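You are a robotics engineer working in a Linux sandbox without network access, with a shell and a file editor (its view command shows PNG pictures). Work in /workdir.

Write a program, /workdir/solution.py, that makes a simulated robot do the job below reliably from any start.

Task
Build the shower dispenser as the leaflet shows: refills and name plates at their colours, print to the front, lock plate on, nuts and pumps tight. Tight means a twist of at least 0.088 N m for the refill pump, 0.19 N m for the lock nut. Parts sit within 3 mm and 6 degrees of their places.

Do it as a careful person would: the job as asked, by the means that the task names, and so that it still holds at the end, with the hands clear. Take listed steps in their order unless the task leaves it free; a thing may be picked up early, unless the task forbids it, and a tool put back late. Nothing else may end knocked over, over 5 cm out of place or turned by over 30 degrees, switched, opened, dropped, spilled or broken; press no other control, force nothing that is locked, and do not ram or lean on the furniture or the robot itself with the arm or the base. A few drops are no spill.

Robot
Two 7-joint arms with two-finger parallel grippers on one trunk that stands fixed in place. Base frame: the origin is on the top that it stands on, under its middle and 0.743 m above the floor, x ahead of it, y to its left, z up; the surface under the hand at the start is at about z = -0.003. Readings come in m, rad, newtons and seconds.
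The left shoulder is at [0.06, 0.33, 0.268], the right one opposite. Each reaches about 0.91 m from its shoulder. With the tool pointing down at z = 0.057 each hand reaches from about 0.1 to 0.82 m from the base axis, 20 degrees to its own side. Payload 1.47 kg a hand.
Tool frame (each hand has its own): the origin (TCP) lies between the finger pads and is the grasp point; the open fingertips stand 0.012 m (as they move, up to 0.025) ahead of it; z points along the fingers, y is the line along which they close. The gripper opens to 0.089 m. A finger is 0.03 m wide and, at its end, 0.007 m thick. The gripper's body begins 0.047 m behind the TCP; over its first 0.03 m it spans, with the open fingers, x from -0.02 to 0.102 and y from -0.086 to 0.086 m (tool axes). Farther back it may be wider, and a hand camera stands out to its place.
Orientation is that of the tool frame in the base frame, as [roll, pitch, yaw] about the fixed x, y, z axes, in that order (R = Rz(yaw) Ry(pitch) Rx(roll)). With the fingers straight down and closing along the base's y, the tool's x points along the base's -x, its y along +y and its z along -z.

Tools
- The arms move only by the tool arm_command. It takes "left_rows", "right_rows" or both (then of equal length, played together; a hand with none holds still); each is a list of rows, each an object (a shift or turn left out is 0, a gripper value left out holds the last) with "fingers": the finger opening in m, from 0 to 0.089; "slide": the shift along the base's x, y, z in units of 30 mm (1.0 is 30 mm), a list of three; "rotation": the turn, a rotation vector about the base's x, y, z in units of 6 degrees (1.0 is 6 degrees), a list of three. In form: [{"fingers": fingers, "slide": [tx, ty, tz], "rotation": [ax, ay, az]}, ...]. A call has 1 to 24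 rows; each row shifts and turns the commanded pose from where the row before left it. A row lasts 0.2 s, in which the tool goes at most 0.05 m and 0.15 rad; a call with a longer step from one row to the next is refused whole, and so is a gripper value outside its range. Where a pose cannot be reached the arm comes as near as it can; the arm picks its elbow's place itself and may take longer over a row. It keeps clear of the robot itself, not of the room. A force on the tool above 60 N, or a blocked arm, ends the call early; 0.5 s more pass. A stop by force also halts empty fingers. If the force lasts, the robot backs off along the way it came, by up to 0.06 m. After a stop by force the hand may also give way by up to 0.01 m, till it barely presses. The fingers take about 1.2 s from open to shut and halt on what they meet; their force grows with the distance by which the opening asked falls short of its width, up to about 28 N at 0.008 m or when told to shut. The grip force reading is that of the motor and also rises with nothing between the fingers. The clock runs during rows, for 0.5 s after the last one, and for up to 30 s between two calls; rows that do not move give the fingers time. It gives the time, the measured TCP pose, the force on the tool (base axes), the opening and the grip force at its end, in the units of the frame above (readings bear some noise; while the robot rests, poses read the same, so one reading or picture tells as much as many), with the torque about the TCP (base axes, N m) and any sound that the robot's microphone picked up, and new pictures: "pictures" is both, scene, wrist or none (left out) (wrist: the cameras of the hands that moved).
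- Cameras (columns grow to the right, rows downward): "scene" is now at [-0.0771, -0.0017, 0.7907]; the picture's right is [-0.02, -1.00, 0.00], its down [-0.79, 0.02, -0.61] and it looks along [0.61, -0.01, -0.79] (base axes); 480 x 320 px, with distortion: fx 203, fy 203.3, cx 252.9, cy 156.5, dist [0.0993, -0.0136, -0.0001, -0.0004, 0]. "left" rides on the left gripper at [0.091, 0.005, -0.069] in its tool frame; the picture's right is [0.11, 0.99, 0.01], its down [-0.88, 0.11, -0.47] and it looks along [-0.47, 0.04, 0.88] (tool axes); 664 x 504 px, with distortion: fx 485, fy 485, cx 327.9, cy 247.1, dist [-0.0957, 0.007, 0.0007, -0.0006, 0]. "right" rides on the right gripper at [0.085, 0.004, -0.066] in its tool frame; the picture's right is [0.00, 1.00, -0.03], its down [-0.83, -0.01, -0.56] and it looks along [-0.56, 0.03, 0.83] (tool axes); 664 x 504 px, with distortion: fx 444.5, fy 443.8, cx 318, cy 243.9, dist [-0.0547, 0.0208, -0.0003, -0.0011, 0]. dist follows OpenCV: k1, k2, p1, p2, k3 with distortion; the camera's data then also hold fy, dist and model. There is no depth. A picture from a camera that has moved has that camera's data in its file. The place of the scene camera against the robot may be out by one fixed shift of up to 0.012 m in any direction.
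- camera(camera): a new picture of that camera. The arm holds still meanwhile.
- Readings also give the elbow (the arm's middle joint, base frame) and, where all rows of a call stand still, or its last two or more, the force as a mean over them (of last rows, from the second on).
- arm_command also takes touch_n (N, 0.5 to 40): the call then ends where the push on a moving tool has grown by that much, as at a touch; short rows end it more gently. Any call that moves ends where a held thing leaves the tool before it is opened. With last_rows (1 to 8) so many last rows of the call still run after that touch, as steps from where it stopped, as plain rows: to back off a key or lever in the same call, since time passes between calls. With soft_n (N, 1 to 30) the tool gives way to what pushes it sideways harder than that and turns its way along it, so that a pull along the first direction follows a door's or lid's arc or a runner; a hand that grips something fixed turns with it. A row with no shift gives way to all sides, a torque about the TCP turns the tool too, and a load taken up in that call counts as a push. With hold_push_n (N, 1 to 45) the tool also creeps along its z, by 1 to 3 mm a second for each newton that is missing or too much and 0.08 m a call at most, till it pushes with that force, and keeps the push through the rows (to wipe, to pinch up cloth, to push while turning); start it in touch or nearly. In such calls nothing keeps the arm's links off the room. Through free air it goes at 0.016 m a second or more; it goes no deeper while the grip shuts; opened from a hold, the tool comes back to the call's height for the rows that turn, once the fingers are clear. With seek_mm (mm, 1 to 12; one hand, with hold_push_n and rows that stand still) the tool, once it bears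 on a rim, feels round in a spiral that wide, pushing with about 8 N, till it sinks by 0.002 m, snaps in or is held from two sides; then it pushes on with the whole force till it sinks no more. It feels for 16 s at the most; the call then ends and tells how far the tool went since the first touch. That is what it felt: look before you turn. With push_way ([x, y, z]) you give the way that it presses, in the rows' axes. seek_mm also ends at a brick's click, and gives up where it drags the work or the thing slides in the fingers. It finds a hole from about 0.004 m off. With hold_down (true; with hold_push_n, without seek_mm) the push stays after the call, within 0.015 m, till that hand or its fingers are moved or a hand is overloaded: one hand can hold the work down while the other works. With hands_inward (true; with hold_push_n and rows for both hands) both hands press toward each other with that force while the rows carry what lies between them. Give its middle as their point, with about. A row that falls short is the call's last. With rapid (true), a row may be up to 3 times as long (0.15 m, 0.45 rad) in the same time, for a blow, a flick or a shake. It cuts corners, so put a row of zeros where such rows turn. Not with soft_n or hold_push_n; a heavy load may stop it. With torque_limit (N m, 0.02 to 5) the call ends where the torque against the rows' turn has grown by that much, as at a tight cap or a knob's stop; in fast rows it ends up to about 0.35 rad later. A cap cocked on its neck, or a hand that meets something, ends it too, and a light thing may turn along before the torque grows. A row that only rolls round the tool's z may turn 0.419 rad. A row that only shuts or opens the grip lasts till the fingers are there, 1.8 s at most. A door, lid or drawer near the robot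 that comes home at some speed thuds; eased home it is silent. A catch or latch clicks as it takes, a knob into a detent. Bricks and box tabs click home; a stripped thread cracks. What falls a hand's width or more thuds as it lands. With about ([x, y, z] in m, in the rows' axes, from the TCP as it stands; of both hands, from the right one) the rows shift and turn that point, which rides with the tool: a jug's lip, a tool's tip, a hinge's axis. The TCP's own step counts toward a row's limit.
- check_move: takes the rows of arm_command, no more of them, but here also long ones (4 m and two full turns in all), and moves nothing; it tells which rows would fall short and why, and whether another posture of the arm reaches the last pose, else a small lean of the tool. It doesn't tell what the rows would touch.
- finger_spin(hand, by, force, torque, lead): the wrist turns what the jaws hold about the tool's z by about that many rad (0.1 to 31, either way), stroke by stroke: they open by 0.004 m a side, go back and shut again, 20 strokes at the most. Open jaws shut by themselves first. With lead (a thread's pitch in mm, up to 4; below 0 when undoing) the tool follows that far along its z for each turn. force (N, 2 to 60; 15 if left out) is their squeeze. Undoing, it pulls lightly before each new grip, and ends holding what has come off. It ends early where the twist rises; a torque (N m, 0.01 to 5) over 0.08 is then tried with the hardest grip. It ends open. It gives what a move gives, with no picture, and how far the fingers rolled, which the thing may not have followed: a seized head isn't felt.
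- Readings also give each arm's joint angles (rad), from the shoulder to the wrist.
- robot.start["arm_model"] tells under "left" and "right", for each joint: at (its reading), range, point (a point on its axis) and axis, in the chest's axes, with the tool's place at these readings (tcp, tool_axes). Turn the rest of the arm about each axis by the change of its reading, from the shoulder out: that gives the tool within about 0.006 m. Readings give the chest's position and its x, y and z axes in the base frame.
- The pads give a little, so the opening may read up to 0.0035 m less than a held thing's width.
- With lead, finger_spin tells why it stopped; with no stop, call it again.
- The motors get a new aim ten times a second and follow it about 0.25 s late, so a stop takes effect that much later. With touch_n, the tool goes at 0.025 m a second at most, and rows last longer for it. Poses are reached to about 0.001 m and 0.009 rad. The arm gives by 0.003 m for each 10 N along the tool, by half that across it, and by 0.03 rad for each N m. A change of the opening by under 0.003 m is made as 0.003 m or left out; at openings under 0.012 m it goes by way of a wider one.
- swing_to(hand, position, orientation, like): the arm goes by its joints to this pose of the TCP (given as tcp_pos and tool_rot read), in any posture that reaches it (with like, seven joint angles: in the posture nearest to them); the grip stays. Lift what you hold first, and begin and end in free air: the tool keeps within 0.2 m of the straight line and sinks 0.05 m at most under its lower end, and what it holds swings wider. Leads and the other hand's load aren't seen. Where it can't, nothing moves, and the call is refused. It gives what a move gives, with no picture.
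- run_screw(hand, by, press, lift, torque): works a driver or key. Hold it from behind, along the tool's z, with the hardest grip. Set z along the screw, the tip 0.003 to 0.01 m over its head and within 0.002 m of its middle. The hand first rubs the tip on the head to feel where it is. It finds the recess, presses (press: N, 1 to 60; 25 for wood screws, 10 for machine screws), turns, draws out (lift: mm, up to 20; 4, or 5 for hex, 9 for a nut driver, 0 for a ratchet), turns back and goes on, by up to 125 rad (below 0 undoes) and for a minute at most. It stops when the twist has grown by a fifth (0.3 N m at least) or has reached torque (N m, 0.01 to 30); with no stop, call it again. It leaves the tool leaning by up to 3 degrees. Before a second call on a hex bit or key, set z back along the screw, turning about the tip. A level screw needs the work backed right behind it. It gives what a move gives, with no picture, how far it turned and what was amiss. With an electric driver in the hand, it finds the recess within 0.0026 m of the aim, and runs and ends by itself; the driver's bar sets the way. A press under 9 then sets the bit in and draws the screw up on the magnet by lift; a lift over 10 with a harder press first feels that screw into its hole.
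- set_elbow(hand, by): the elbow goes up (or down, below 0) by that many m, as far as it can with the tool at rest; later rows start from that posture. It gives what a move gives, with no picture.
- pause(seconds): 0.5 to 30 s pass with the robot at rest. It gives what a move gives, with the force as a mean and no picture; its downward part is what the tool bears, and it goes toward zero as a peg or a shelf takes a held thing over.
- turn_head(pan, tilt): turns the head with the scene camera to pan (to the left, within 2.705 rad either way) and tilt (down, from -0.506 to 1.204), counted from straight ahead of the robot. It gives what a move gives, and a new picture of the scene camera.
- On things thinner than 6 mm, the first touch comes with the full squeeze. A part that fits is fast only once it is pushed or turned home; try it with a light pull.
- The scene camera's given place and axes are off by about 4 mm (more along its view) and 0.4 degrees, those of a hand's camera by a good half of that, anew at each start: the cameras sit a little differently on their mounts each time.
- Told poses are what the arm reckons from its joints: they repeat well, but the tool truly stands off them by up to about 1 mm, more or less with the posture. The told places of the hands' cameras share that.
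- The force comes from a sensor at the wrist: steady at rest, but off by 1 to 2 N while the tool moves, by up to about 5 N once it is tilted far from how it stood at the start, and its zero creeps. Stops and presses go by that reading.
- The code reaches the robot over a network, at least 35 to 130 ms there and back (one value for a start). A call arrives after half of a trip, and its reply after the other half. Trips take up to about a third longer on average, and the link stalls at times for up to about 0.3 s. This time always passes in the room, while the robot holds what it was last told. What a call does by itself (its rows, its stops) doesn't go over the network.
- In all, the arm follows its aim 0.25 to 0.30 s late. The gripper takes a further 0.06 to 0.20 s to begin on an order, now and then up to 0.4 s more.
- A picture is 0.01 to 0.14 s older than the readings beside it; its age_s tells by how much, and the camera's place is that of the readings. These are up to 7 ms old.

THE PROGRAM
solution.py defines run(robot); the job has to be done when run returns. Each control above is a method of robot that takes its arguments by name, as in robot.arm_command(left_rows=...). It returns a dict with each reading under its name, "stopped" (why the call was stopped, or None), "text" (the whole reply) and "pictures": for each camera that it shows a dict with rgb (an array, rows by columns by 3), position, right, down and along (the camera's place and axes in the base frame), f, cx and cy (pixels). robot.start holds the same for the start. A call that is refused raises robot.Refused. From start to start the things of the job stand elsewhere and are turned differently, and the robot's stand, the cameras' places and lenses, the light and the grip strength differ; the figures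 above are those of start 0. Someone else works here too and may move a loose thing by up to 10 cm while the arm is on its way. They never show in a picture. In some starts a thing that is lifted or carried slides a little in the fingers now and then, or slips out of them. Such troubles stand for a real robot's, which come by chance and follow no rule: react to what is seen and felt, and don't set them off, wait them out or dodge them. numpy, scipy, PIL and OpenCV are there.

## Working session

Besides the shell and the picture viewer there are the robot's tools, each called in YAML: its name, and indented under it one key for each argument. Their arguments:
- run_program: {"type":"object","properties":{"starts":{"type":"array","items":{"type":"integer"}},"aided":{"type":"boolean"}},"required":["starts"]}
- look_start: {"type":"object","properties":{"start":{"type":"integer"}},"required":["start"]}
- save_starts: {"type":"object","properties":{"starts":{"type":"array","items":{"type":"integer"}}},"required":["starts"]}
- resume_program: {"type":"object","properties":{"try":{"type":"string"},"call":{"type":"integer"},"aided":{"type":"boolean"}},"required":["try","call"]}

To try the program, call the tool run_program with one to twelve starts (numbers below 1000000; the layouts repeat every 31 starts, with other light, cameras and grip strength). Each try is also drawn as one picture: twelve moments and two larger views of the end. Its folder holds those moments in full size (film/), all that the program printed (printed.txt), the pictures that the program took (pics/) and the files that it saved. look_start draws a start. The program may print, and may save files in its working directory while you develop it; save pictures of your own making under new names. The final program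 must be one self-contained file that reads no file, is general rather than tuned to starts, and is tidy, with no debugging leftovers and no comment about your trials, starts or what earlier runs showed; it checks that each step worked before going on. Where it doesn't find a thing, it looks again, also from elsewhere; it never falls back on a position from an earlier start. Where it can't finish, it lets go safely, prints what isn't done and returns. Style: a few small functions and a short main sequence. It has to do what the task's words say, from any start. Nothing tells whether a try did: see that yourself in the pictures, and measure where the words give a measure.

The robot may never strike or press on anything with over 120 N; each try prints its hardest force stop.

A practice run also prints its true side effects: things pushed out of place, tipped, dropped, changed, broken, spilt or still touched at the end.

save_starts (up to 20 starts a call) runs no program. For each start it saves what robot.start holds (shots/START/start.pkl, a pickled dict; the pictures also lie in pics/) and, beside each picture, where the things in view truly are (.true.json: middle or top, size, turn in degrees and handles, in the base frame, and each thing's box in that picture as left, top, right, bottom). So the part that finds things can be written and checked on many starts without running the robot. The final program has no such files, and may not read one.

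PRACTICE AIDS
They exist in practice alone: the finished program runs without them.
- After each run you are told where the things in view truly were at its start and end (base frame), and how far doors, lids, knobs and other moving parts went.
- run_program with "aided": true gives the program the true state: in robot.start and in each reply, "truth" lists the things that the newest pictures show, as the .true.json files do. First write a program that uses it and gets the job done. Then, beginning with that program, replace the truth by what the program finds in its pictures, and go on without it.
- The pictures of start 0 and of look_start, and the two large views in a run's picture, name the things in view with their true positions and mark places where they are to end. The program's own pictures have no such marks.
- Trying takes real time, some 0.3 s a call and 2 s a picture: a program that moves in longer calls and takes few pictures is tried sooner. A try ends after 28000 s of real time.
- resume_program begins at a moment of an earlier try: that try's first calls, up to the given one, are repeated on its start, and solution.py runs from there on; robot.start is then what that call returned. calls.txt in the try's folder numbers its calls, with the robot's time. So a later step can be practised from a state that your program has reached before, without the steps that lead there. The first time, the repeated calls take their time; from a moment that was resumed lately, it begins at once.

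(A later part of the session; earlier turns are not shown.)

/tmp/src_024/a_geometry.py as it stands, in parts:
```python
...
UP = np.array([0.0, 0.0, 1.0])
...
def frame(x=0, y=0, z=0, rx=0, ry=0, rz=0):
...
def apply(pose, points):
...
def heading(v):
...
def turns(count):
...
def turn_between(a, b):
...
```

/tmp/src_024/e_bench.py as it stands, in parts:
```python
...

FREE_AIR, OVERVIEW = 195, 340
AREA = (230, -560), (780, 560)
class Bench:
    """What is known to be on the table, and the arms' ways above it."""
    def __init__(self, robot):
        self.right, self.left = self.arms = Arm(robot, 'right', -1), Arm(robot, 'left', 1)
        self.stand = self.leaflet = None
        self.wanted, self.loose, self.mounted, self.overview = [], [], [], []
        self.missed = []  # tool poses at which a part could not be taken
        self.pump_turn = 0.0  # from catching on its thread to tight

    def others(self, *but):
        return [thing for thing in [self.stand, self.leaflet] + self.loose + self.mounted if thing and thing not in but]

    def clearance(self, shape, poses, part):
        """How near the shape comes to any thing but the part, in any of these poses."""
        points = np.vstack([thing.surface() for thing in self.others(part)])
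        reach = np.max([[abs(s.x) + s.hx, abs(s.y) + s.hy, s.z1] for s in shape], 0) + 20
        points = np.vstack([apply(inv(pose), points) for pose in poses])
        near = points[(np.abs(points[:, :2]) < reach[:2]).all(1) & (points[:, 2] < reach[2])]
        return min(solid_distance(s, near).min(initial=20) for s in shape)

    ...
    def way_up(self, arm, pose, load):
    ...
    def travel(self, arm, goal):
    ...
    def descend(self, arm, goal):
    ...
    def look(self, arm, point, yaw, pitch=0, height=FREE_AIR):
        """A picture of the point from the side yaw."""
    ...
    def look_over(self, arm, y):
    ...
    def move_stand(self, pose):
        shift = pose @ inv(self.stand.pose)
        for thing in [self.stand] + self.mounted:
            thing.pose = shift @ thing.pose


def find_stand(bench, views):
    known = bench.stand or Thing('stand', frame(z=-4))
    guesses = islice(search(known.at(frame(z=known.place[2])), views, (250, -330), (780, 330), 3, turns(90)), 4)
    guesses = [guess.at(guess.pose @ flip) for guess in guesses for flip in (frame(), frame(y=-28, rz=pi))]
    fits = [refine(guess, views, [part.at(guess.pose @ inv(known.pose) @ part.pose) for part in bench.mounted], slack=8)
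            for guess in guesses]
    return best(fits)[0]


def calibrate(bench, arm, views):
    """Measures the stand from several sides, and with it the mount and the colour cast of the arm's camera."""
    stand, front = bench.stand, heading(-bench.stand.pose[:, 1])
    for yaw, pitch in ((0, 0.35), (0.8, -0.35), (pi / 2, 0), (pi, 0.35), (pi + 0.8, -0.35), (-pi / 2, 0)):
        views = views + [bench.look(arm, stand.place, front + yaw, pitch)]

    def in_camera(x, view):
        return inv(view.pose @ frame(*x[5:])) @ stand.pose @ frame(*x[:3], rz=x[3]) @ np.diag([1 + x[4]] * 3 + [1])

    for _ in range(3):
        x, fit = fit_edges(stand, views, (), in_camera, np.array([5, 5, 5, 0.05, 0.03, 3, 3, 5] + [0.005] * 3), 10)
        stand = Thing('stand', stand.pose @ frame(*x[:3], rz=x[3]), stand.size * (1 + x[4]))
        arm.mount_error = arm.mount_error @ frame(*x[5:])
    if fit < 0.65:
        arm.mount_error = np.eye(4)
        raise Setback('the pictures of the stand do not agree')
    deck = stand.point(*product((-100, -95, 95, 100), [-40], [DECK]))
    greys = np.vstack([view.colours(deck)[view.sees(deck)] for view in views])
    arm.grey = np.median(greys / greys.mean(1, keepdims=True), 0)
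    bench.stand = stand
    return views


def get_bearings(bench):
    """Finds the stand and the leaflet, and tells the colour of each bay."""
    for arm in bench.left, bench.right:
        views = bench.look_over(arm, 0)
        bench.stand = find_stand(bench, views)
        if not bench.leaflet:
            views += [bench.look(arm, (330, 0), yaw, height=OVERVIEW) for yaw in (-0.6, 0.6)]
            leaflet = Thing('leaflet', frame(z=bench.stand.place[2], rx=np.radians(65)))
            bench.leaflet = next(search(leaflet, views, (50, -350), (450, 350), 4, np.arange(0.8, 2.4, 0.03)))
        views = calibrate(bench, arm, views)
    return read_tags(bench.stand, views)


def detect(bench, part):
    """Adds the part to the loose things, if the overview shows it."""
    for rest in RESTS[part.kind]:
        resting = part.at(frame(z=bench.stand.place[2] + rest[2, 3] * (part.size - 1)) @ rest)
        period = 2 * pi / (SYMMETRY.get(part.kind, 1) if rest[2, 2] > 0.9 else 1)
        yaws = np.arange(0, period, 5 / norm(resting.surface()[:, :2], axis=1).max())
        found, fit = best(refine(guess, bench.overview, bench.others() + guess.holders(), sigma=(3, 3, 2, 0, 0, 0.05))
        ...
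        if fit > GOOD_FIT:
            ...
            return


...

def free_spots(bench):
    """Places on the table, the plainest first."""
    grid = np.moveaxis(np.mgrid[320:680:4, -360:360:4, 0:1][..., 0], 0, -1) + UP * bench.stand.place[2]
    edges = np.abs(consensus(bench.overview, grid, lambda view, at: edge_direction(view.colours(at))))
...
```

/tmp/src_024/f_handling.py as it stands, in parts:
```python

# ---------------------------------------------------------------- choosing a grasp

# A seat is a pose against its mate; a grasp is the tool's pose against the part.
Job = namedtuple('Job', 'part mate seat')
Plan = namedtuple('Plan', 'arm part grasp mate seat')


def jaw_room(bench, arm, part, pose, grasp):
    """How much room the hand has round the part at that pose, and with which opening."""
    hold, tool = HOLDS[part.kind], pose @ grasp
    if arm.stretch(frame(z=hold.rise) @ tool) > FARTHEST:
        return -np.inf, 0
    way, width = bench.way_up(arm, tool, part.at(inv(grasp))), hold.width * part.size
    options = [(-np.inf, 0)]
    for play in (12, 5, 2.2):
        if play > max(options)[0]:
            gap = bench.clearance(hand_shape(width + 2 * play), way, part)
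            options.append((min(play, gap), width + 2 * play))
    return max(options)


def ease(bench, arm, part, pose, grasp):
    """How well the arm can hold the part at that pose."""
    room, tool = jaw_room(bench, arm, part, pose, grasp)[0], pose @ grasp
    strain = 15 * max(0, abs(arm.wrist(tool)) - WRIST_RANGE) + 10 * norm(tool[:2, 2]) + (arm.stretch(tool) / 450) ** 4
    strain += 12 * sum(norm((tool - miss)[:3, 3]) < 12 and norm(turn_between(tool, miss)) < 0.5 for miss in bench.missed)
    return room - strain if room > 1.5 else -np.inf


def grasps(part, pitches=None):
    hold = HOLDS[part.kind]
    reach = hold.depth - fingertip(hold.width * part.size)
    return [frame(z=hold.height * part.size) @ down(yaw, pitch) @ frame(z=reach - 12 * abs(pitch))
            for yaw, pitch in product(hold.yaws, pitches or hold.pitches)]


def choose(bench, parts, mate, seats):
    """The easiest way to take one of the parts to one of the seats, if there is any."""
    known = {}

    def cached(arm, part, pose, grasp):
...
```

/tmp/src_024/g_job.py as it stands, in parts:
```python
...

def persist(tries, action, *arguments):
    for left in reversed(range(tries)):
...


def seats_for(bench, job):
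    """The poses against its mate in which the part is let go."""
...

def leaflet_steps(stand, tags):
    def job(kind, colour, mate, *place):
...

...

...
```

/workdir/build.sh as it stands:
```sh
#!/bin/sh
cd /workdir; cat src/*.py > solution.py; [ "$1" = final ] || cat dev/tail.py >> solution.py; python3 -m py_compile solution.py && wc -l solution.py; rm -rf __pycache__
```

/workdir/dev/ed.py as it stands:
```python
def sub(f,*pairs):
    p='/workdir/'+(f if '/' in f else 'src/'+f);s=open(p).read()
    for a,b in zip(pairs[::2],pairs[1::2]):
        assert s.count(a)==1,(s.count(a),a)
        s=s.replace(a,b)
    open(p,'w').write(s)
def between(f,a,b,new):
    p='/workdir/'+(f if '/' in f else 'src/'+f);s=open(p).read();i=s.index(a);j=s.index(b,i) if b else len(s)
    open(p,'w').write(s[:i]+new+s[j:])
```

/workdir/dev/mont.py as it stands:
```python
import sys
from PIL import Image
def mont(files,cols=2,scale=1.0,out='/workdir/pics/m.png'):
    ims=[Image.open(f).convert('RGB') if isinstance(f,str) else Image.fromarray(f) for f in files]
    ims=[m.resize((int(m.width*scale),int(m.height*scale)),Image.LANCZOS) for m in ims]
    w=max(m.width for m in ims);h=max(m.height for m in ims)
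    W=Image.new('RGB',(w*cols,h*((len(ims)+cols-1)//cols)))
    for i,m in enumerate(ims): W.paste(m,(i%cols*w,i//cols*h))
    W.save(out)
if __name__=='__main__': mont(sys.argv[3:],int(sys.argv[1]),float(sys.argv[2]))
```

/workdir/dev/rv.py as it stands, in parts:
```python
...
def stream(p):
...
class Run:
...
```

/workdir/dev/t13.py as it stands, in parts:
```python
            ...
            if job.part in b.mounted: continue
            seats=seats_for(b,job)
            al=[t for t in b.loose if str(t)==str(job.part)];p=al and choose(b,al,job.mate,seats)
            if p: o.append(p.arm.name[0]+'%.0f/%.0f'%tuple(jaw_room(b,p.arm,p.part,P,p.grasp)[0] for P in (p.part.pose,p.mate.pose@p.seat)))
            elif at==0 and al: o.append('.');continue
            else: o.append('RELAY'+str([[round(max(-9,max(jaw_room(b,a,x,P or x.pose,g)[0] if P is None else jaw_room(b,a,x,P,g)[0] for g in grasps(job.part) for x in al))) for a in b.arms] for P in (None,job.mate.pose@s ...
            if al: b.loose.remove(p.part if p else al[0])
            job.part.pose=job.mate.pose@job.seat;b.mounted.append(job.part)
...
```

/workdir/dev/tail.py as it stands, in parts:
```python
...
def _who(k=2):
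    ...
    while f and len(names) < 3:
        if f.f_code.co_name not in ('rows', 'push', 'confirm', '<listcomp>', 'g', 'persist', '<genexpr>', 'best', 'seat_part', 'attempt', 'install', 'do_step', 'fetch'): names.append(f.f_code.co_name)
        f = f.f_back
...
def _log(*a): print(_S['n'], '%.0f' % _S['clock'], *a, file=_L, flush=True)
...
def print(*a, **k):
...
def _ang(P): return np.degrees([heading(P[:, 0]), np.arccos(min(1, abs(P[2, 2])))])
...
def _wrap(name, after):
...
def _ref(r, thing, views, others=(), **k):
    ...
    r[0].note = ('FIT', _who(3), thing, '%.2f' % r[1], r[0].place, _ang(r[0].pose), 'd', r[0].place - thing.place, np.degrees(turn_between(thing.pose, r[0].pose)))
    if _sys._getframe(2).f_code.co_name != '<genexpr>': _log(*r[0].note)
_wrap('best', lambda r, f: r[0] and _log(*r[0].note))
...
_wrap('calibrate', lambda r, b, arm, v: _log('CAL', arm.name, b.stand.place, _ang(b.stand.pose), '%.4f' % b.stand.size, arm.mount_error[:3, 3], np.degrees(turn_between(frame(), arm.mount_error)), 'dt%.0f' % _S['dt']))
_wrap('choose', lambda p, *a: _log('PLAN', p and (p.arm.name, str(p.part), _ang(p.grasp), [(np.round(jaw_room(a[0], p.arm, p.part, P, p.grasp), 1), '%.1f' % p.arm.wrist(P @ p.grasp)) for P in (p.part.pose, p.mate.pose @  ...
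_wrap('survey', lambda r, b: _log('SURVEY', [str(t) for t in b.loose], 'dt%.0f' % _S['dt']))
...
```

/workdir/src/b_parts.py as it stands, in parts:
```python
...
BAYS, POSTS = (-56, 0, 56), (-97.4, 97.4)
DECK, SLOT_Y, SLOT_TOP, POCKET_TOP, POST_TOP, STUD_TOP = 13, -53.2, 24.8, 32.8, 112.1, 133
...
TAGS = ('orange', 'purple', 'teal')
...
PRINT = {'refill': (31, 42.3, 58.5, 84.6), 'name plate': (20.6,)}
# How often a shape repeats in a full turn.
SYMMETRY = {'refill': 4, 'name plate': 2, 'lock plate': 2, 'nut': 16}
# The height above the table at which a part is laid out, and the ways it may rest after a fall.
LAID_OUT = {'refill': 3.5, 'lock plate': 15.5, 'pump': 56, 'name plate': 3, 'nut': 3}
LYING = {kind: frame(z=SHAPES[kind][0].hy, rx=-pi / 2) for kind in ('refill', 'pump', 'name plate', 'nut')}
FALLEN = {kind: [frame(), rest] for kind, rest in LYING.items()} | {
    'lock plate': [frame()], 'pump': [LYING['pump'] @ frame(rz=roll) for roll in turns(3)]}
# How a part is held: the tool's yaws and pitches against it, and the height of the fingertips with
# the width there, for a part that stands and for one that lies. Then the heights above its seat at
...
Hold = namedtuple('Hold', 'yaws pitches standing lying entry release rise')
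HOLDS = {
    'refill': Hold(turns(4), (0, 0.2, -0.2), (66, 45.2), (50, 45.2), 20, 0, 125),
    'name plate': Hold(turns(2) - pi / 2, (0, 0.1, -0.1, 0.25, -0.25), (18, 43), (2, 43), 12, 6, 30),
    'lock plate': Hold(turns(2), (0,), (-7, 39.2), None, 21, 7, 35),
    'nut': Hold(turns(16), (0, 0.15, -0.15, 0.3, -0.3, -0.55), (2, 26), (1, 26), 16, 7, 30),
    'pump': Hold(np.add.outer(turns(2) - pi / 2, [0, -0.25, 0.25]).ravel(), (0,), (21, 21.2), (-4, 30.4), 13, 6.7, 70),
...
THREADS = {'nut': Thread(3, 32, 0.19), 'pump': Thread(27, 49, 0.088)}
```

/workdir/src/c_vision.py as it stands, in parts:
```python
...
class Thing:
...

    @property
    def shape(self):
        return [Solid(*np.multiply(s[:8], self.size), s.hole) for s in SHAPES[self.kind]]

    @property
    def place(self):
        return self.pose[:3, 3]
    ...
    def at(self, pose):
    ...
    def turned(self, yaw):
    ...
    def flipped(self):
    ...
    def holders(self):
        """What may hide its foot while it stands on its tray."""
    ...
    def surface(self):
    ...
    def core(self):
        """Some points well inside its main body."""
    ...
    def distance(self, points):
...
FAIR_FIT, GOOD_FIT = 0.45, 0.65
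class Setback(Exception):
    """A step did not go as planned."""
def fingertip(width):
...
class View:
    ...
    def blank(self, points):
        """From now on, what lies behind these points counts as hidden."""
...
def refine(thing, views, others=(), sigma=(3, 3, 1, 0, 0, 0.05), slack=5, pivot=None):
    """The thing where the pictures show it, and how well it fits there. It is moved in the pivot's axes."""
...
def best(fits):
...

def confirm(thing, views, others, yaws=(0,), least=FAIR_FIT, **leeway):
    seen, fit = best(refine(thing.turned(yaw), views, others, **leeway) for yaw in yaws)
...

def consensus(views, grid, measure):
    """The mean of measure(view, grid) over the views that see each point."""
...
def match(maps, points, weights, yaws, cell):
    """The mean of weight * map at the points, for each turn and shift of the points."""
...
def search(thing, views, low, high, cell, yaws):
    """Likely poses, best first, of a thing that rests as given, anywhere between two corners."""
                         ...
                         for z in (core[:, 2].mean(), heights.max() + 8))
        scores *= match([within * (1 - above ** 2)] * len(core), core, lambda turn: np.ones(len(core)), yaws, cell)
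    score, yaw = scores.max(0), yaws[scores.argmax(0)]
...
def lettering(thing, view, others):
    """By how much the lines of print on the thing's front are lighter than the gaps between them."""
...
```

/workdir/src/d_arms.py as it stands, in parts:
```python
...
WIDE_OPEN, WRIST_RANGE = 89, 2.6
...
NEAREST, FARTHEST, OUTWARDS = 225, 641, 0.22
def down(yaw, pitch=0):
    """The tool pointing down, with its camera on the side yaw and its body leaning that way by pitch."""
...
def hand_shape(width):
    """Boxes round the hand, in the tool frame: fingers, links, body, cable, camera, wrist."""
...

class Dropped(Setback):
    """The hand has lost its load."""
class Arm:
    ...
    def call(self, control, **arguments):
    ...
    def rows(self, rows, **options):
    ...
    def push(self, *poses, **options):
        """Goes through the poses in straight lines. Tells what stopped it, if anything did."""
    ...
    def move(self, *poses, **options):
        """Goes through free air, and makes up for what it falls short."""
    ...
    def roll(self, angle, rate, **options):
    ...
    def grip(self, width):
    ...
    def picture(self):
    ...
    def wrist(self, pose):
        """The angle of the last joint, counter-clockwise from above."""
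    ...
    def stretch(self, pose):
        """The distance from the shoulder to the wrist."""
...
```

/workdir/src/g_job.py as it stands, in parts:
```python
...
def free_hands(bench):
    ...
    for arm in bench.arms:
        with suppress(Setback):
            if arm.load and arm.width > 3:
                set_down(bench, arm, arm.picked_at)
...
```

```bash
cd /workdir && PYTHONPATH=dev python3 -B - <<'EOF'
from ed import *
sub('b_parts.py', "(18, 43), (2, 43), 12, 6, 30)", "(19, 43), (2, 43), 12, 6.5, 30)", "None, 21, 7, 35)", "None, 21, 8, 35)")
between('c_vision.py', "def confirm(", "def consensus", '''def settle(thing, views, others, yaws=(0,), slack=5):
    """Like refine, for a thing that may lean. It is taken to lean only where that fits clearly better."""
    fits = [(*refine(thing.turned(yaw), views, others, sigma=(3, 3, 3, lean, lean, 0.1), slack=slack), lean)
            for yaw, lean in product(yaws, (0, 0.15))]
    return best((seen, fit - lean / 2) for seen, fit, lean in fits)


def confirm(seen, fit, least=FAIR_FIT):
    if fit < least:
        raise Setback(f'the {seen} is not where it was expected')
    return seen.pose


''')
sub('c_vision.py',
"""        scores *= match([within * (1 - above ** 2)] * len(core),""",
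"""        scores *= match([within * (1 - thing.upright * above ** 2)] * len(core),""")
sub('e_bench.py',
"self.wanted, self.loose, self.mounted, self.overview = [], [], [], []",
"self.wanted, self.loose, self.mounted, self.fixtures, self.overview = [], [], [], [], []",
"""    def others(self, *but):
""", """    @property
    def table(self):
        return self.stand.place[2]

    def others(self, *but):
""",
"for thing in self.others(part)])", "for thing in self.others(part) + self.fixtures])",
"""            thing.pose = shift @ thing.pose
""", """            thing.pose = shift @ thing.pose

    def sight_stand(self, views):
        self.move_stand(confirm(*refine(self.stand, views, self.others(self.stand), sigma=(2, 2, 0, 0, 0, 0.02))))
""",
"slack=8)\n", "sigma=SLIDING, slack=8)\n",
"FREE_AIR, OVERVIEW = 195, 340", "FREE_AIR, OVERVIEW, SLIDING = 195, 340, (3, 3, 0, 0, 0, 0.05)",
"sigma=(2, 2, 0, 0, 0, 0.02))))", "sigma=SLIDING)))",
"        views = views + [bench.look(arm, stand.place, front + yaw, pitch)]",
"        with suppress(Setback):\n            views = views + [bench.look(arm, stand.place, front + yaw, pitch)]",
"frame(z=bench.stand.place[2], rx=", "frame(z=bench.table, rx=",
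"+ UP * bench.stand.place[2]", "+ UP * bench.table")
between('e_bench.py', "def detect(", "def free_spots", '''def guesses(bench, part, rest, height, count):
    """The likeliest free places in the overview for a part that rests so."""
    resting = part.at(frame(z=bench.table + (height + rest[2, 3]) * part.size - rest[2, 3]) @ rest)
    period = 2 * pi / (SYMMETRY.get(part.kind, 1) if resting.upright else 1)
    yaws = np.arange(0, period, 5 / norm(resting.surface()[:, :2], axis=1).max())
    found = islice(search(resting, bench.overview, *AREA, 2, yaws), 40)
    return islice((guess for guess in found if all(other.distance(guess.core()).min() > 0 for other in bench.others())), count)


def detect(bench, part, rests, heights, least):
    """Adds the part to the loose things, if the overview shows it. Tells whether it does."""
    found, fit = best(settle(guess, bench.overview, bench.others() + guess.holders())
                      for rest, height in product(rests, heights) for guess in guesses(bench, part, rest, height, 4))
    if fit > least:
        bench.loose.append(found)
    return fit > least


def survey(bench):
    """Looks over the whole table for the stand and the parts that are still to be fitted."""
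    bench.overview = bench.look_over(bench.right, -240) + bench.look_over(bench.left, 240)
    bench.loose = []
    stand, fit = refine(bench.stand, bench.overview, bench.others(bench.stand), sigma=SLIDING)
    if fit < 0.55:
        stand = find_stand(bench, bench.overview + bench.look_over(bench.left, 0))
    bench.move_stand(stand.pose)
    missing = [part for kind, height in LAID_OUT.items() for part in bench.wanted
               if part.kind == kind and not detect(bench, part, [frame()], [height], GOOD_FIT)]
    if missing:
        bench.overview += bench.look_over(bench.left, 0)
    for part in missing:
        detect(bench, part, FALLEN[part.kind], LANDINGS, 0.55) or detect(bench, part, [frame()], [LAID_OUT[part.kind]], FAIR_FIT)


''')
sub('b_parts.py', "# How a part is held:", "LANDINGS = (2, 14)\n# How a part is held:")
open('src/f_handling.py','w').write('''

# ---------------------------------------------------------------- choosing a grasp

# A seat is a pose against its mate; a grasp is the tool's pose against the part.
Job = namedtuple('Job', 'part mate seat')
Plan = namedtuple('Plan', 'arm part grasp width mate seat')


def grasp_at(lowest, width, yaw, pitch=0):
    """The grasp whose fingertips come down to that height of the part."""
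    return frame(z=lowest + 15 * abs(np.sin(pitch))) @ down(yaw, pitch) @ frame(z=-fingertip(width))


def slanted_grasps(part, side):
    """Grasps that serve both while the part lies with that side up and while it stands."""
    tips, width = np.multiply(HOLDS[part.kind].lying, part.size)
    for yaw, pitch in ((0, 0.6), (pi, 0.6 - pi / 2), (0, pi / 2), (pi, -pi / 2)):
        depth = min(12, part.shape[0].hy - 15 * np.cos(pitch) - 0.7)
        yield frame(rz=side) @ frame(x=-depth) @ grasp_at(tips, width, yaw, pitch), width


def grasps(bench, part):
    """The grasps for a part as it rests now, each with the part's width there."""
    hold = HOLDS[part.kind]
    if part.upright:
        tips, width = np.multiply(hold.standing, part.size)
        tips = max(tips, min(0.7, bench.table + 5 - part.place[2]))
        return [(grasp_at(tips, width, yaw, pitch), width) for yaw, pitch in product(hold.yaws, hold.pitches)]
    if part.flipped().upright:
        flip = inv(part.pose) @ part.flipped().pose
        return [(flip @ grasp, width) for side in hold.yaws for grasp, width in slanted_grasps(part, side)]
    side = heading(part.pose[2])
    return list(slanted_grasps(part, np.round(side / (pi / 2)) * pi / 2 if part.kind in PRINT else side))


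def jaw_room(bench, plan, pose):
    """How much room the hand has round the part at that pose, and with which opening."""
    arm, part, grasp, width = plan[:4]
    way = bench.way_up(arm, pose @ grasp, part.at(inv(grasp)))
    options = [(-np.inf, 0)]
    for play in (12, 5, 2.2):
        if play > max(options)[0]:
            gap = bench.clearance(hand_shape(width + 2 * play), way, part)
            options.append((min(play, gap), width + 2 * play))
    return max(options)


def ease(bench, plan, pose):
    """How well the arm can hold the part at that pose."""
    arm, tool = plan.arm, pose @ plan.grasp
    if (tool[2, 2] > -0.45 or abs(tool[2, 1]) > 0.5 or apply(tool, HAND_CORNERS)[:, 2].min() < bench.table + 10
            or arm.stretch(frame(z=HOLDS[plan.part.kind].rise) @ tool) > FARTHEST):
        return -np.inf
    room = jaw_room(bench, plan, pose)[0]
    strain = 15 * max(0, abs(arm.wrist(tool)) - WRIST_RANGE) + 10 * norm(tool[:2, 2]) + (arm.stretch(tool) / 450) ** 4
    strain += 12 * sum(norm((tool - miss)[:3, 3]) < 12 and norm(turn_between(tool, miss)) < 0.3 for miss in bench.missed)
    return room - strain if room > 1.5 else -np.inf


def choose(bench, parts, mate, seats, arms):
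    """The easiest way to take one of the parts to one of the seats, if there is any."""
    known = {}

    def score(plan):
        total = -8 * (plan.part.kind == 'name plate' and plan.grasp[1, 0] > 0.9)  # the camera behind the slot
        for pose in plan.part.pose, mate.pose @ plan.seat:
            key = plan.arm, *np.round(pose @ plan.grasp, 2).flat
            if total > -np.inf and key not in known:
                known[key] = ease(bench, plan, pose)
            total += known.get(key, 0)
        return total

    plans = [Plan(arm, part, *grasp, mate, seat) for part in parts for arm, grasp, seat in product(arms, grasps(bench, part), seats)]
    return max((plan for plan in plans if score(plan) > -np.inf), key=score, default=None)


def to_seat(bench, parts, job):
    """A way to take one of the parts to where it is let go."""
    kind = job.part.kind
    start = job.seat @ frame(z=HOLDS[kind].release * job.part.size)
    yaws = [bench.pump_turn] if kind == 'pump' else [0] if kind in PRINT else turns(SYMMETRY[kind])
    turning = job.mate.pose @ job.seat @ grasp_at(*HOLDS[kind].standing, 0)
    limit = max(FARTHEST, min(arm.stretch(turning) for arm in bench.arms)) if kind in THREADS else np.inf
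    return choose(bench, [part for part in parts if part.upright], job.mate, [start @ frame(rz=yaw) for yaw in yaws],
                  [arm for arm in bench.arms if arm.stretch(turning) <= limit])


def to_spot(bench, part, spot, rest, onward):
    """A way to rest the part on a spot of the table such that there is a way onward."""
    def will_do(stance):
        resting = part.at(spot.pose @ stance)
        return bench.clearance(part.shape, [resting.pose], part) > 15 and onward(resting)

    return choose(bench, [part], spot, list(filter(will_do, (frame(rz=yaw) @ rest for yaw in turns(8)))), bench.arms)


def choose_relay(bench, part, job):
    """The next move with a part that cannot go straight to its seat: onto its feet, or else to where there is room for that."""
    def to_feet(part, spot):
        if part.kind == 'pump':
            return choose(bench, [part], job.mate, [job.seat @ frame(z=12, rz=yaw) for yaw in turns(12)], bench.arms)
        return to_spot(bench, part, spot, frame(), lambda standing: to_seat(bench, [standing], job))

    def to_room(part, spot):
        return part.kind in LYING and to_spot(bench, part, spot, lying, lambda laid: to_feet(laid, spot))

    lying = LYING.get(part.kind, frame()) @ frame(rz=0 if part.flipped().upright else -heading(part.pose[2]) - pi / 2)
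    if choose(bench, [part], part, [frame()], bench.arms):
        for spot, way in product(free_spots(bench), (to_feet, to_room)):
            if plan := way(part, Thing('table', frame(*spot))):
                return plan


# ---------------------------------------------------------------- handling

def find_print(part, views, others):
    """The part, turned so that its front is where print is seen, if any is."""
    twins = [part.at(part.pose @ frame(rz=yaw)) for yaw in turns(SYMMETRY[part.kind])]
    twin, score = best((twin, lettering(twin, view, others)) for twin, view in product(twins, views))
    return twin if score > 0.05 else None


def inspect(bench, part):
    """Measures a loose part from opposite sides, and goes on round it until its print is seen."""
    arm = bench.left if part.place[1] > 0 else bench.right
    views, others = [], bench.others(part) + part.holders()
    first = heading(part.pose[:, 0]) + (3 * pi / 4 if part.kind == 'refill' else pi / 2)
    for turn in (0, pi / 2, pi / 4, -pi / 4):
        views += [bench.look(arm, part.core().mean(0), first + turn + side) for side in (0, pi)]
        part.pose = confirm(*settle(part, views, others, (0, 0.12, -0.12)), least=0.55)
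        if read := find_print(part, views, others) if part.kind in PRINT else part:
            break
    if not read and part.kind == 'name plate':
        read = find_print(part.flipped(), views, bench.others(part))
    if not read and part.upright:
        raise Setback(f'no print is seen on the {part}')
    part.pose = (read or part).pose


def pick(bench, plan):
    arm, part, grasp, width = plan[:4]
    opening = jaw_room(bench, plan, part.pose)[1]
    above = frame(z=part.surface()[:, 2].max() + 35 - (part.pose @ grasp)[2, 3])
    bench.travel(arm, part.pose @ grasp)
    arm.grip(opening)
    bench.missed.append(part.pose @ grasp)
    bench.descend(arm, above @ part.pose @ grasp)
    leeway = 3, 3, 0, 0, 0, 0.02 * (part.kind != 'nut')
    part.pose = confirm(*refine(part, [arm.picture()], bench.others(part) + part.holders(), sigma=leeway))
    arm.move(above @ part.pose @ grasp, part.pose @ grasp, touch_n=4)
    arm.grip(0)
    if abs(arm.width - width) > 2.5:
        arm.grip(opening)
        raise Setback(f'the jaws did not close on the {part}')
    bench.missed.pop()
    x, _, z = apply(inv(arm.pose), (part.pose @ grasp)[:3, 3])
    arm.load, arm.picked_at = part.at(frame(x, 0, z) @ inv(grasp)), part.pose
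    bench.loose.remove(part)
    bench.fixtures += part.holders() if part.kind == 'pump' and part.place[2] < POST_TOP else []


def see_load(bench, arm):
    """Sees how the load sits in the fingers. Returns the picture, with the load blanked out."""
    view = arm.picture()
    load, others = arm.load.at(arm.pose @ arm.load.pose), bench.others()
    pivot = frame(*apply(arm.pose, 15 * UP), rz=heading(arm.pose[:, 1]) - pi / 2)
    yaw = 0.02 if load.kind in ('name plate', 'pump') else 0.003
    (sunk, sunk_fit), (askew, askew_fit) = (
        best(refine(load.at(frame(z=-drop) @ load.pose), [view], others, sigma=sigma, slack=slack, pivot=pivot) for drop in drops)
        for sigma, slack, drops in (((0.12, 0.25, 2, 0, 0.004, yaw), 1, range(-3, 19, 3)),
                                    ((2, 0.3, 3, 0, 0.07, yaw), 10, (0, 10, 22, 36))))
    load = askew if askew_fit > max(FAIR_FIT, sunk_fit + 0.2) else sunk
    arm.load.pose = inv(arm.pose) @ load.pose
    view.blank(load.surface())
    return view


def let_go(bench, arm):
    """Opens the jaws as far as there is room. Returns the load as it was let go."""
    part, arm.load = arm.load.at(arm.pose @ arm.load.pose), None
    opening = jaw_room(bench, (arm, part, inv(part.pose) @ arm.pose, arm.width), part.pose)[1]
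    arm.grip(opening)
    return part


def set_down(bench, arm, pose):
    """Rests the load on whatever is under that pose."""
    bench.travel(arm, pose @ inv(arm.load.pose))
    see_load(bench, arm)
    tool = pose @ inv(arm.load.pose)
    bench.descend(arm, frame(z=8) @ tool)
    arm.push(*(frame(z=z) @ tool for z in range(6, -8, -2)), touch_n=3)
    bench.loose.append(let_go(bench, arm))


def take_aim(bench, plan, views):
    views.append(see_load(bench, plan.arm))
    bench.sight_stand(views)
    if plan.mate is not bench.stand:
        plan.mate.pose = refine(plan.mate, views, bench.others(plan.mate), sigma=(1, 1, 0, 0, 0, 0), slack=2)[0].pose


def insert(bench, plan):
    """Lowers the load into its seat, feeling for it if need be. Returns it as it was let go."""
    arm, hold, views = plan.arm, HOLDS[plan.part.kind], []
    entry = (hold.entry - hold.release) * plan.part.size

    def tool(height):
        return frame(z=height) @ plan.mate.pose @ plan.seat @ inv(arm.load.pose)

    def stuck():
        return (arm.pose - tool(0))[2, 3] > max(0.35 * entry, 2)

    bench.travel(arm, min((tool(0) @ frame(y=aside) for aside in (-80, 80)), key=arm.stretch))
    take_aim(bench, plan, views)
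    bench.travel(arm, tool(0))
    bench.descend(arm, tool(entry + 12))
    take_aim(bench, plan, views)
    arm.push(*map(tool, (entry + 6, entry + 3, entry, entry - 2, 0.5, -1, -2.5)), touch_n=4)
    if stuck():
        arm.rows([{}] * 4, hold_push_n=4, push_way=[0, 0, -1])
        see_load(bench, arm)
    if stuck():
        arm.rows([{}] * 2, hold_push_n=5, push_way=[0, 0, -1], seek_mm=3)
    if stuck() or norm((arm.pose - tool(0))[:2, 3]) > 5:
        raise Setback(f'the {plan.part} does not go into its seat')
    return let_go(bench, arm)


def check_seat(bench, arm, part):
    """Makes sure that the part is where its pose says. Returns its pose as it is seen."""
    views = [arm.picture()]
    for turn in (0.6, -0.6, None):
        seen, fit = best(refine(part.turned(yaw), views, bench.others(part), sigma=(1, 1, 0.5, 0, 0, 0.05))
                         for yaw in ((0, 0.1, -0.1) if part.kind == 'pump' else (0,)))
        if fit > FAIR_FIT and norm(seen.place - part.place) < 3:
            return seen.pose
        if turn:
            views.append(bench.look(arm, part.place, heading(-bench.stand.pose[:, 1]) + turn, height=260))
            bench.sight_stand(views[1:])
    raise Setback(f'the {part} is not in its place')


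# ---------------------------------------------------------------- threads

def turning_poses(part):
    tips, width = THREADS[part.kind].tips * part.size, HOLDS[part.kind].standing[1] * part.size
    return [part.pose @ grasp_at(tips, width, yaw) for yaw in HOLDS[part.kind].yaws]


def wind_up(arm, part, way):
    """Opens round a threaded part and winds the wrist up for a stroke: way 1 undoes it, -1 tightens it."""
    start = max(turning_poses(part), key=lambda tool: (-way * arm.wrist(tool) - WRIST_RANGE) % (2 * pi))
    turn = arm.wrist(start) - arm.wrist(arm.aim)
    arm.grip(THREADS[part.kind].opening * part.size)
    arm.move(start @ frame(rz=turn), touch_n=5)
    arm.roll(turn, 0.4)
    return inv(arm.pose) @ part.pose


def tighten(arm, twist):
    """Turns on in small steps until the twist is well passed or the jaws slip. Tells whether it was passed."""
    arm.grip(0)
    most = -np.inf
    for _ in range(25):
        arm.roll(-0.025, 1)
        if (first := arm.twist) > twist:
            arm.call('pause', seconds=0.5)
            most = max(most, min(first, arm.twist + 0.01))
        if most > min(twist, arm.twist) + 0.07 or arm.wrist(arm.aim) < -WRIST_RANGE - 0.2:
            break
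    return most > twist + 0.025


def screw(bench, arm, part):
    """Turns a part that has caught on its thread, stroke by stroke, until it is tight."""
    thread, start = THREADS[part.kind], min(turning_poses(part), key=lambda tool: abs(arm.wrist(tool)))
    bench.travel(arm, start)
    arm.grip(thread.opening * part.size + 6)
    bench.descend(arm, start)
    try:
        for _ in range(20):
            held, slack = wind_up(arm, part, -1), arm.twist
            arm.grip(HOLDS[part.kind].standing[1] * part.size - 2)
            tight = arm.roll(-WRIST_RANGE - arm.wrist(arm.aim), 0.2, torque_limit=0.07) and tighten(arm, slack + thread.twist)
            part.pose = frame(*part.place, rz=heading((arm.pose @ held)[:, 0]))
            if tight:
                return
        raise Setback(f'the {part} does not get tight')
    finally:
        arm.grip(thread.opening * part.size + 6)


def unscrew(arm, part):
    """Undoes a threaded part and lifts it off."""
    for _ in range(6):
        held = wind_up(arm, part, 1)
        arm.grip(0)
        arm.roll(WRIST_RANGE - arm.wrist(arm.aim), 0.2)
        part.pose = frame(*part.place, rz=heading((arm.pose @ held)[:, 0]))
    held = wind_up(arm, part, 1) @ frame(z=HOLDS[part.kind].release * part.size)
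    arm.grip(0)
    arm.load, arm.picked_at = part.at(held), arm.pose @ held
    arm.move(frame(z=20) @ arm.aim, touch_n=4)
''')
EOF
```

```text
(no output)
```

```bash
cd /workdir && PYTHONPATH=dev python3 -B - <<'EOF'
from ed import *
sub('f_handling.py', "return most > twist + 0.025", "return most > twist + 0.015")
sub('d_arms.py', "class Dropped(", '''HAND_CORNERS = np.array([(s.x + x, y, s.z1) for s in hand_shape(0)[-4:] for x in (-s.hx, s.hx) for y in (-s.hy, s.hy)])


class Dropped(''')
between('g_job.py', "def persist(", "def leaflet_steps", '''def persist(tries, action, *arguments, unless=()):
    for left in reversed(range(tries)):
        try:
            return action(*arguments)
        except Setback as setback:
            if not left or isinstance(setback, unless):
                raise
            print(f'Once more, as {setback}.')


def fetch(bench, job, may_relay):
    """Picks up a part for the job, after resting it elsewhere if it has fallen over or is out of reach."""
    for _ in range(6):
        alike = [thing for thing in bench.loose if str(thing) == str(job.part)]
        if not alike:
            raise Setback(f'no {job.part} is to be seen')
        plan = to_seat(bench, alike, job)
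        part = plan.part if plan else alike[-1]
        inspect(bench, part)
        if plan := to_seat(bench, [part], job):
            pick(bench, plan)
            return plan
        relay = (may_relay or not part.upright) and choose_relay(bench, part, job)
        if not relay:
            return None
        pick(bench, relay)
        set_down(bench, relay.arm, relay.mate.pose @ relay.seat)


def seat_part(bench, job, plan):
    released = persist(3, insert, bench, plan, unless=Dropped)
    job.part.pose = job.mate.pose @ frame(z=(job.seat - plan.seat)[2, 3]) @ plan.seat
    if job.part.kind in THREADS:
        job.part.place[:2] = released.place[:2]


def fasten(bench, job, plan):
    """Screws the part tight. A pump is started again from another angle until its nozzle ends up to the front."""
    for again in (True, True, False):
        start = job.part.pose
        persist(2, screw, bench, plan.arm, job.part)
        job.part.pose = check_seat(bench, plan.arm, job.part)
        if job.part.kind != 'pump':
            return
        bench.pump_turn = turn_between(job.part.pose, start)[2]
        if not again or abs(turn_between(bench.stand.pose, job.part.pose)[2]) < 0.08:
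            return
        unscrew(plan.arm, job.part)
        seat_part(bench, job, plan._replace(seat=frame(*plan.seat[:3, 3], rz=bench.pump_turn)))


def install(bench, job, may_relay):
    if plan := fetch(bench, job, may_relay):
        seat_part(bench, job, plan)
        if job.part.kind in THREADS:
            fasten(bench, job, plan)
        else:
            check_seat(bench, plan.arm, job.part)
        bench.wanted.remove(job.part)
        bench.mounted.append(job.part)


def free_hands(bench):
    """Puts back what a hand still holds."""
    for arm in bench.arms:
        if arm.load:
            with suppress(Setback):
                persist(3, set_down, bench, arm, arm.picked_at, unless=Dropped)
        if arm.load:
            let_go(bench, arm)


def attempt(bench, job, may_relay):
    """Tries the job once. After a setback it frees the hands and looks at everything anew."""
    try:
        install(bench, job, may_relay)
    except Setback:
        free_hands(bench)
        survey(bench)
        raise


def do_step(bench, jobs):
    """Fits the parts of one step of the leaflet, the farthest first; one that is hemmed in waits for the others."""
    jobs = sorted(jobs, key=lambda job: -norm((job.mate.pose @ job.seat)[:3, 3] - bench.left.shoulder))
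    for may_relay, job in product((False, False, True), jobs):
        if job.part in bench.wanted:
            persist(6, attempt, bench, job, may_relay)
    if any(job.part in bench.wanted for job in jobs):
        raise Setback(f'no hand can take a {jobs[0].part.kind} to its seat')


''')
sub('f_handling.py', """            bench.sight_stand(views[1:])
""", """            before = bench.stand.pose
            bench.sight_stand(views[1:])
            part.pose = bench.stand.pose @ inv(before) @ part.pose
""")
sub('dev/tail.py',
"_wrap('choose', lambda p, *a: _log('PLAN', p and (p.arm.name, str(p.part), _ang(p.grasp), [(np.round(jaw_room(a[0], p.arm, p.part, P, p.grasp), 1),",
"_wrap('choose_relay', lambda p, *a: _log('RELAY', p and ((p.mate.pose @ p.seat)[:3, 3], _ang(p.seat)), 'dt%.1f' % _S['dt']))\n_pick = pick\ndef pick(b, p): _plan(p, b); return _pick(b, p)\n_plan = (lambda p, *a: _log('PLAN', p and (p.arm.name, str(p.part), _ang(p.grasp), [(np.round(jaw_room(a[0], p, P), 1),",
"!= '<genexpr>': _log", "not in ('<genexpr>', 'settle'): _log",
"'confirm', '<listcomp>'", "'settle', '<listcomp>'")
sub('dev/t13.py', "            seats=seats_for(b,job)\n", "", "choose(b,al,job.mate,seats)", "to_seat(b,al,job)", "jaw_room(b,p.arm,p.part,P,p.grasp)", "jaw_room(b,p,P)")
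between('dev/t13.py', "o.append('RELAY'+", "            if al: b.loose", "o.append('RELAY '+str(job.part) if al else '?')\n")
EOF
./build.sh && cd dev && time python3 t13.py
```

```text
1298 solution.py
11 | | | . RELAY brass nut | | 6s
18 | . RELAY teal name plate | | | | 7s
real	3m57.475s
user	3m35.767s
sys	0m18.431s
```

```bash
cd /workdir && cat > dev/t20.py <<'EOF'
# re-run surveys offline: t20.py run:index ...
from rv import *
def bench_at(name,k):
    R=Run(name);ns=[int(l.split()[0]) for l in open(R.d+'/log.txt') if ' SURVEY ' in l];n=ns[k]
    st=[s for s in stream(R.d+'/states.pkl') if s[0]==n][0]
    b=Bench(NS(start=pickle.load(open('/workdir/shots/0/start.pkl','rb'))))
    R.cal=dict(zip(('right','left'),st[1]))
    b.stand,b.leaflet,b.mounted=Thing(*st[2]),Thing(*st[3]),[Thing(*m) for m in st[4]]
    b.steps=leaflet_steps(b.stand,dict(zip(BAYS,TAGS)));M=list(b.mounted);b.mounted=[]
    for job in sum(b.steps,[]):
        m=[m for m in M if m.kind==job.part.kind and norm((m.pose-job.mate.pose@job.seat)[:3,3])<9]
        if m: job.part.pose=m[0].pose;b.mounted.append(job.part)
        else: b.wanted.append(job.part)
    f=[f for f in R.F if f[1].startswith('survey') and f[0]<=n][-1]
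    V=[R.view(v[0]) for v in f[3]];extra=[R.view(v) for v in R.V if f[0]<v<=n];it=iter([V[:3],V[3:],extra,[]])
    b.look_over=lambda *a:next(it);b.old=[Thing(*m) for m in st[5]];b.R=R
    return b
def ang(P): return np.degrees([heading(P[:,0]),np.arccos(np.clip(P[2,2],-1,1))]).round(0)
if __name__=='__main__':
  import rv
  od=rv.detect;ob=rv.best;last=[0]
  def nb(f): last[0]=ob(f);return last[0]
  rv.best=nb
  def nd(b,part,rests,heights,least):
    r=od(b,part,rests,heights,least);t,f=last[0]
    if t and (f<0.7 or least<0.6 or t.pose[2,2]<.9999): print('  ',t,'%.2f'%f,t.place.round(),ang(t.pose),r)
    return r
  rv.detect=nd
  for a in sys.argv[1:]:
    name,k=(a.split(':')+[0])[:2];b=bench_at(name,int(k));t0=time.time();survey(b)
    print(a,len(b.loose),'of',len(b.wanted),'%.0fs'%(time.time()-t0),'max shift %.1f'%max(min(norm(t.place-o.place) for o in b.old) for t in b.loose))
EOF
cd dev; (python3 t20.py 024_34 024_41 024_42 024_45 024_49 024_34:-1 > /tmp/a.txt &  python3 t20.py 024_52 024_54 024_55 024_57 024_58 024_52:-1 > /tmp/b.txt; wait); cat /tmp/a.txt /tmp/b.txt
```

```text
   pump 0.69 [609. 161.  53.] [62.  0.] True
   pump 0.68 [451. 160.  52.] [90.  0.] True
   orange name plate 0.57 [ 597. -249.   11.] [84.  0.] False
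   orange name plate 0.82 [ 599. -249.    2.] [85.  0.] True
024_34 12 of 12 37s max shift 0.5
024_41 12 of 12 28s max shift 0.5
   orange name plate 0.60 [ 543. -229.    3.] [91. 10.] False
   orange name plate 0.86 [ 537. -226.    2.] [95.  0.] True
024_42 12 of 12 38s max shift 3.1
024_45 12 of 12 28s max shift 0.2
024_49 12 of 12 27s max shift 0.2
   pump 0.70 [609. 161.  53.] [62.  0.] True
   pump 0.70 [450. 160.  52.] [90.  0.] True
   pump 0.67 [530. 159.  53.] [160.   0.] True
   teal name plate 0.52 [527. -19.  -2.] [169.   0.] False
   brass nut 0.67 [558. 199.   3.] [-0.  0.] True
   teal name plate 0.86 [ 461. -256.    4.] [-72.  90.] True
024_34:-1 7 of 7 26s max shift 248.0
024_52 12 of 12 28s max shift 0.1
   brass nut 0.70 [544. 241.  -0.] [0. 0.] True
024_54 12 of 12 28s max shift 0.5
024_55 12 of 12 28s max shift 1.0
024_57 12 of 12 29s max shift 0.3
024_58 12 of 12 29s max shift 0.2
   teal name plate 0.29 [642.  43.  -8.] [104.   0.] False
   teal name plate 0.90 [634.  41.  -5.] [-74.  90.] True
024_52:-1 7 of 7 27s max shift 194.4
```

```bash
cd /workdir && PYTHONPATH=dev python3 -B - <<'EOF'
from ed import *
sub('e_bench.py', "def guesses(bench, part, rest, height, count):", "def guesses(bench, part, rest, height):", "for other in bench.others())), count)", "for other in bench.others())), 6)", "rest, height, 4))", "rest, height))")
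EOF
cat > dev/t21.py <<'EOF'
from t20 import *
def show(b,p):
    if not p: return print(None)
    print(p.arm.name,p.part,p.part.place.round(),ang(p.part.pose),'grasp',ang(p.grasp),'to',(p.mate.pose@p.seat)[:3,3].round(),ang(p.mate.pose@p.seat),[(np.round(jaw_room(b,p,P),1),'%.1f'%p.arm.wrist(P@p.grasp),ang(P@p.grasp)) for P in (p.part.pose,p.mate.pose@p.seat)])
for a in sys.argv[1:]:
    name,k=(a.split(':')+[0])[:2];b=bench_at(name,int(k));survey(b)
    job=[j for j in sum(b.steps,[]) if j.part in b.wanted and any(str(t)==str(j.part) and not t.upright for t in b.loose)]+[j for j in sum(b.steps,[]) if j.part in b.wanted];job=job[0]
    part=[t for t in b.loose if str(t)==str(job.part)][-1];print(a,job.part)
    for _ in range(4):
        t0=time.time()
        if p:=to_seat(b,[part],job): show(b,p);break
        p=choose_relay(b,part,job);show(b,p);print('%.0fs'%(time.time()-t0))
        if not p: break
        part.pose=p.mate.pose@p.seat
EOF
cd dev; (python3 t21.py 024_34:-1 024_45:-1 > /tmp/a.txt 2>&1 &  python3 t21.py 024_52:-1 > /tmp/b.txt 2>&1; wait); cat /tmp/a.txt /tmp/b.txt
```

```text
024_34:-1 teal name plate
right teal name plate [ 461. -256.    4.] [-71.  90.] grasp [ 90. 124.] to [ 428. -324.   -1.] [-90.   0.] [(array([12. , 64.7]), '0.1', array([ 19., 146.])), (array([12. , 64.7]), '-0.0', array([ -0., 124.]))]
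2s
right teal name plate [ 428. -324.   -1.] [-90.   0.] grasp [-90. 180.] to [537. -26.  18.] [169.   0.] [(array([12. , 64.7]), '3.1', array([180., 180.])), (array([ 2.2, 45.1]), '0.8', array([ 79., 180.]))]
024_45:-1 brass nut
None
4s
024_52:-1 teal name plate
right teal name plate [634.  41.  -5.] [-74.  90.] grasp [90. 90.] to [ 572. -300.   -5.] [135.  90.] [(array([12. , 65.8]), '-0.3', array([ 16., 180.])), (array([12. , 65.8]), '-2.4', array([-135.,  180.]))]
14s
right teal name plate [ 572. -300.   -5.] [135.  90.] grasp [ 90. 124.] to [ 572. -300.   -7.] [-90.   0.] [(array([12. , 65.8]), '-2.1', array([-135.,  146.])), (array([12. , 65.8]), '-0.1', array([ -0., 124.]))]
2s
right teal name plate [ 572. -300.   -7.] [-90.   0.] grasp [-90. 180.] to [593.  47.  12.] [106.   0.] [(array([12. , 65.8]), '3.1', array([180., 180.])), (array([ 2.2, 46.2]), '-0.3', array([ 16., 180.]))]
```

```bash
cd /workdir && PYTHONPATH=dev python3 -B - <<'EOF'
from ed import *
sub('f_handling.py', "'arm part grasp width mate seat')", "'arm part grasp width mate seat ease', defaults=[0])",
"    return max((plan for plan in plans if score(plan) > -np.inf), key=score, default=None)",
"    return easiest(plan._replace(ease=score(plan)) for plan in plans)",
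"def choose(bench", '''def easiest(plans):
    return max((plan for plan in plans if plan.ease > -np.inf), key=lambda plan: plan.ease, default=None)


def choose(bench''')
between('f_handling.py', "    def will_do(stance)", "def choose_relay", '''    plans = []
    for stance in (frame(rz=yaw) @ rest for yaw in turns(8)):
        resting = part.at(spot.pose @ stance)
        if (bench.clearance(part.shape, [resting.pose], part) > 15
                and (plan := choose(bench, [part], spot, [stance], bench.arms)) and (then := onward(resting))):
            plans.append(plan._replace(ease=plan.ease + then.ease))
    return easiest(plans)


''')
EOF
cat > dev/t22.py <<'EOF'
from t20 import *
b=bench_at('024_45',-1);b.loose=b.old
for t in b.loose: print(t,t.place,ang(t.pose))
n=[t for t in b.loose if t.kind=='nut'][-1]
for pitch in (-0.9,-0.7,-0.55,-.4,-.3,-.15,0,.15,.3,.45):
    print(pitch,[round(jaw_room(b,(b.left,n,grasp_at(2,26,y,pitch),26),n.pose)[0]) for y in turns(24)])
b.R.view(b.R.F[-1][3][4][0]);mont([b.R.view(v[0]).lens['rgb'] for v in b.R.F[-1][3][3:5]],2)
EOF
cd dev; python3 t22.py
```

```text
pump [477.25 209.11  55.01] [81.  0.]
pump [566.29 210.38  55.21] [90.  0.]
pump [388.92 205.51  55.12] [130.   0.]
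brass nut [523.59 214.84  -0.49] [-0.  0.]
-0.9 [-21, -20, -11, -21, -42, -44, -36, -32, -16, -7, -10, -16, -15, -13, -7, -8, -5, -2, 1, 2, -4, -7, -8, -15]
-0.7 [-19, -19, -16, -12, -10, -9, -10, -7, -7, -11, -20, -24, -24, -22, -17, -7, -7, -2, 0, -1, -7, -8, -12, -17]
-0.55 [-24, -24, -24, -20, -15, -8, -4, -7, -14, -19, -24, -24, -24, -24, -22, -15, -8, -5, 0, -3, -8, -15, -20, -24]
-0.4 [-24, -24, -24, -23, -23, -14, -8, -13, -22, -24, -24, -24, -23, -24, -24, -23, -15, -9, -2, -8, -14, -23, -24, -24]
-0.3 [-23, -23, -23, -24, -23, -19, -12, -19, -23, -24, -24, -21, -21, -24, -24, -24, -21, -13, -6, -12, -19, -24, -24, -23]
-0.15 [-16, -15, -15, -17, -21, -22, -21, -23, -23, -16, -10, -7, -7, -10, -15, -22, -23, -21, -15, -18, -21, -22, -22, -19]
0 [-2, -1, -1, -8, -17, -21, -21, -23, -22, -16, -10, -5, -2, -1, -1, -8, -17, -21, -21, -23, -22, -16, -10, -5]
0.15 [-7, -10, -15, -22, -23, -21, -15, -18, -21, -22, -22, -19, -16, -15, -15, -17, -21, -22, -21, -23, -23, -16, -10, -7]
0.3 [-21, -24, -24, -24, -21, -13, -6, -12, -19, -24, -24, -23, -23, -23, -23, -24, -23, -19, -12, -19, -23, -24, -24, -21]
0.45 [-24, -24, -24, -20, -12, -6, -2, -5, -12, -20, -24, -24, -24, -24, -24, -24, -20, -17, -12, -11, -18, -24, -24, -24]
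```

View /workdir/pics/m.png

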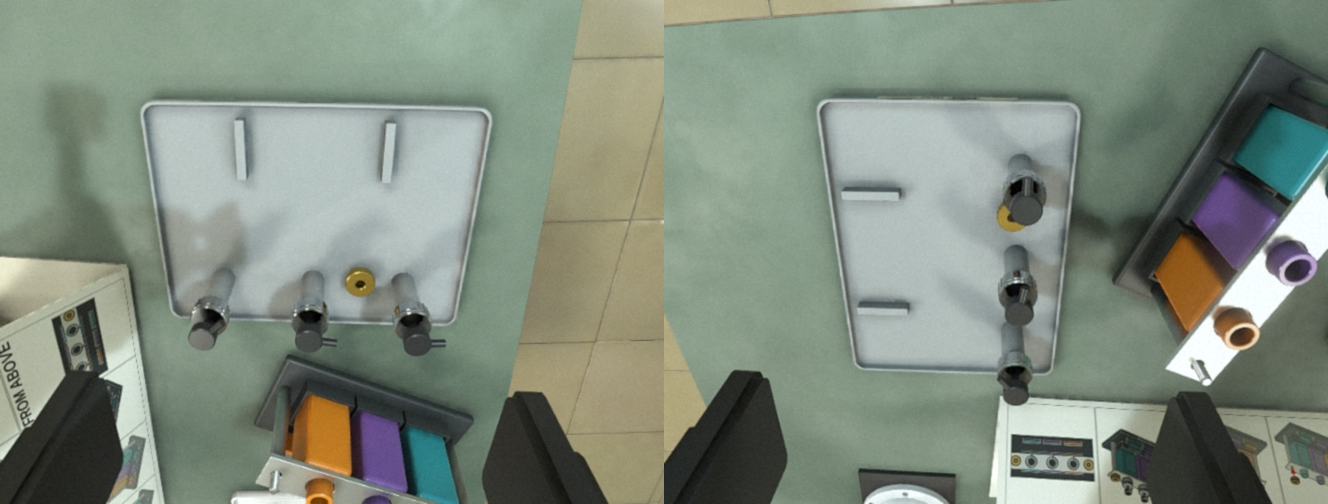

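```bash
cd /workdir && PYTHONPATH=dev python3 -B - <<'EOF'
from ed import *
sub('b_parts.py', "'nut': 16}", "'nut': 24}", "Hold(turns(16), (0, 0.15, -0.15, 0.3, -0.3, -0.55)", "Hold(turns(24), (0, 0.2, -0.2, -0.5, -0.9)")
EOF
cd dev; python3 t21.py 024_45:-1; cd ..; ./build.sh
```

```text
024_45:-1 brass nut
None
5s
1304 solution.py
```

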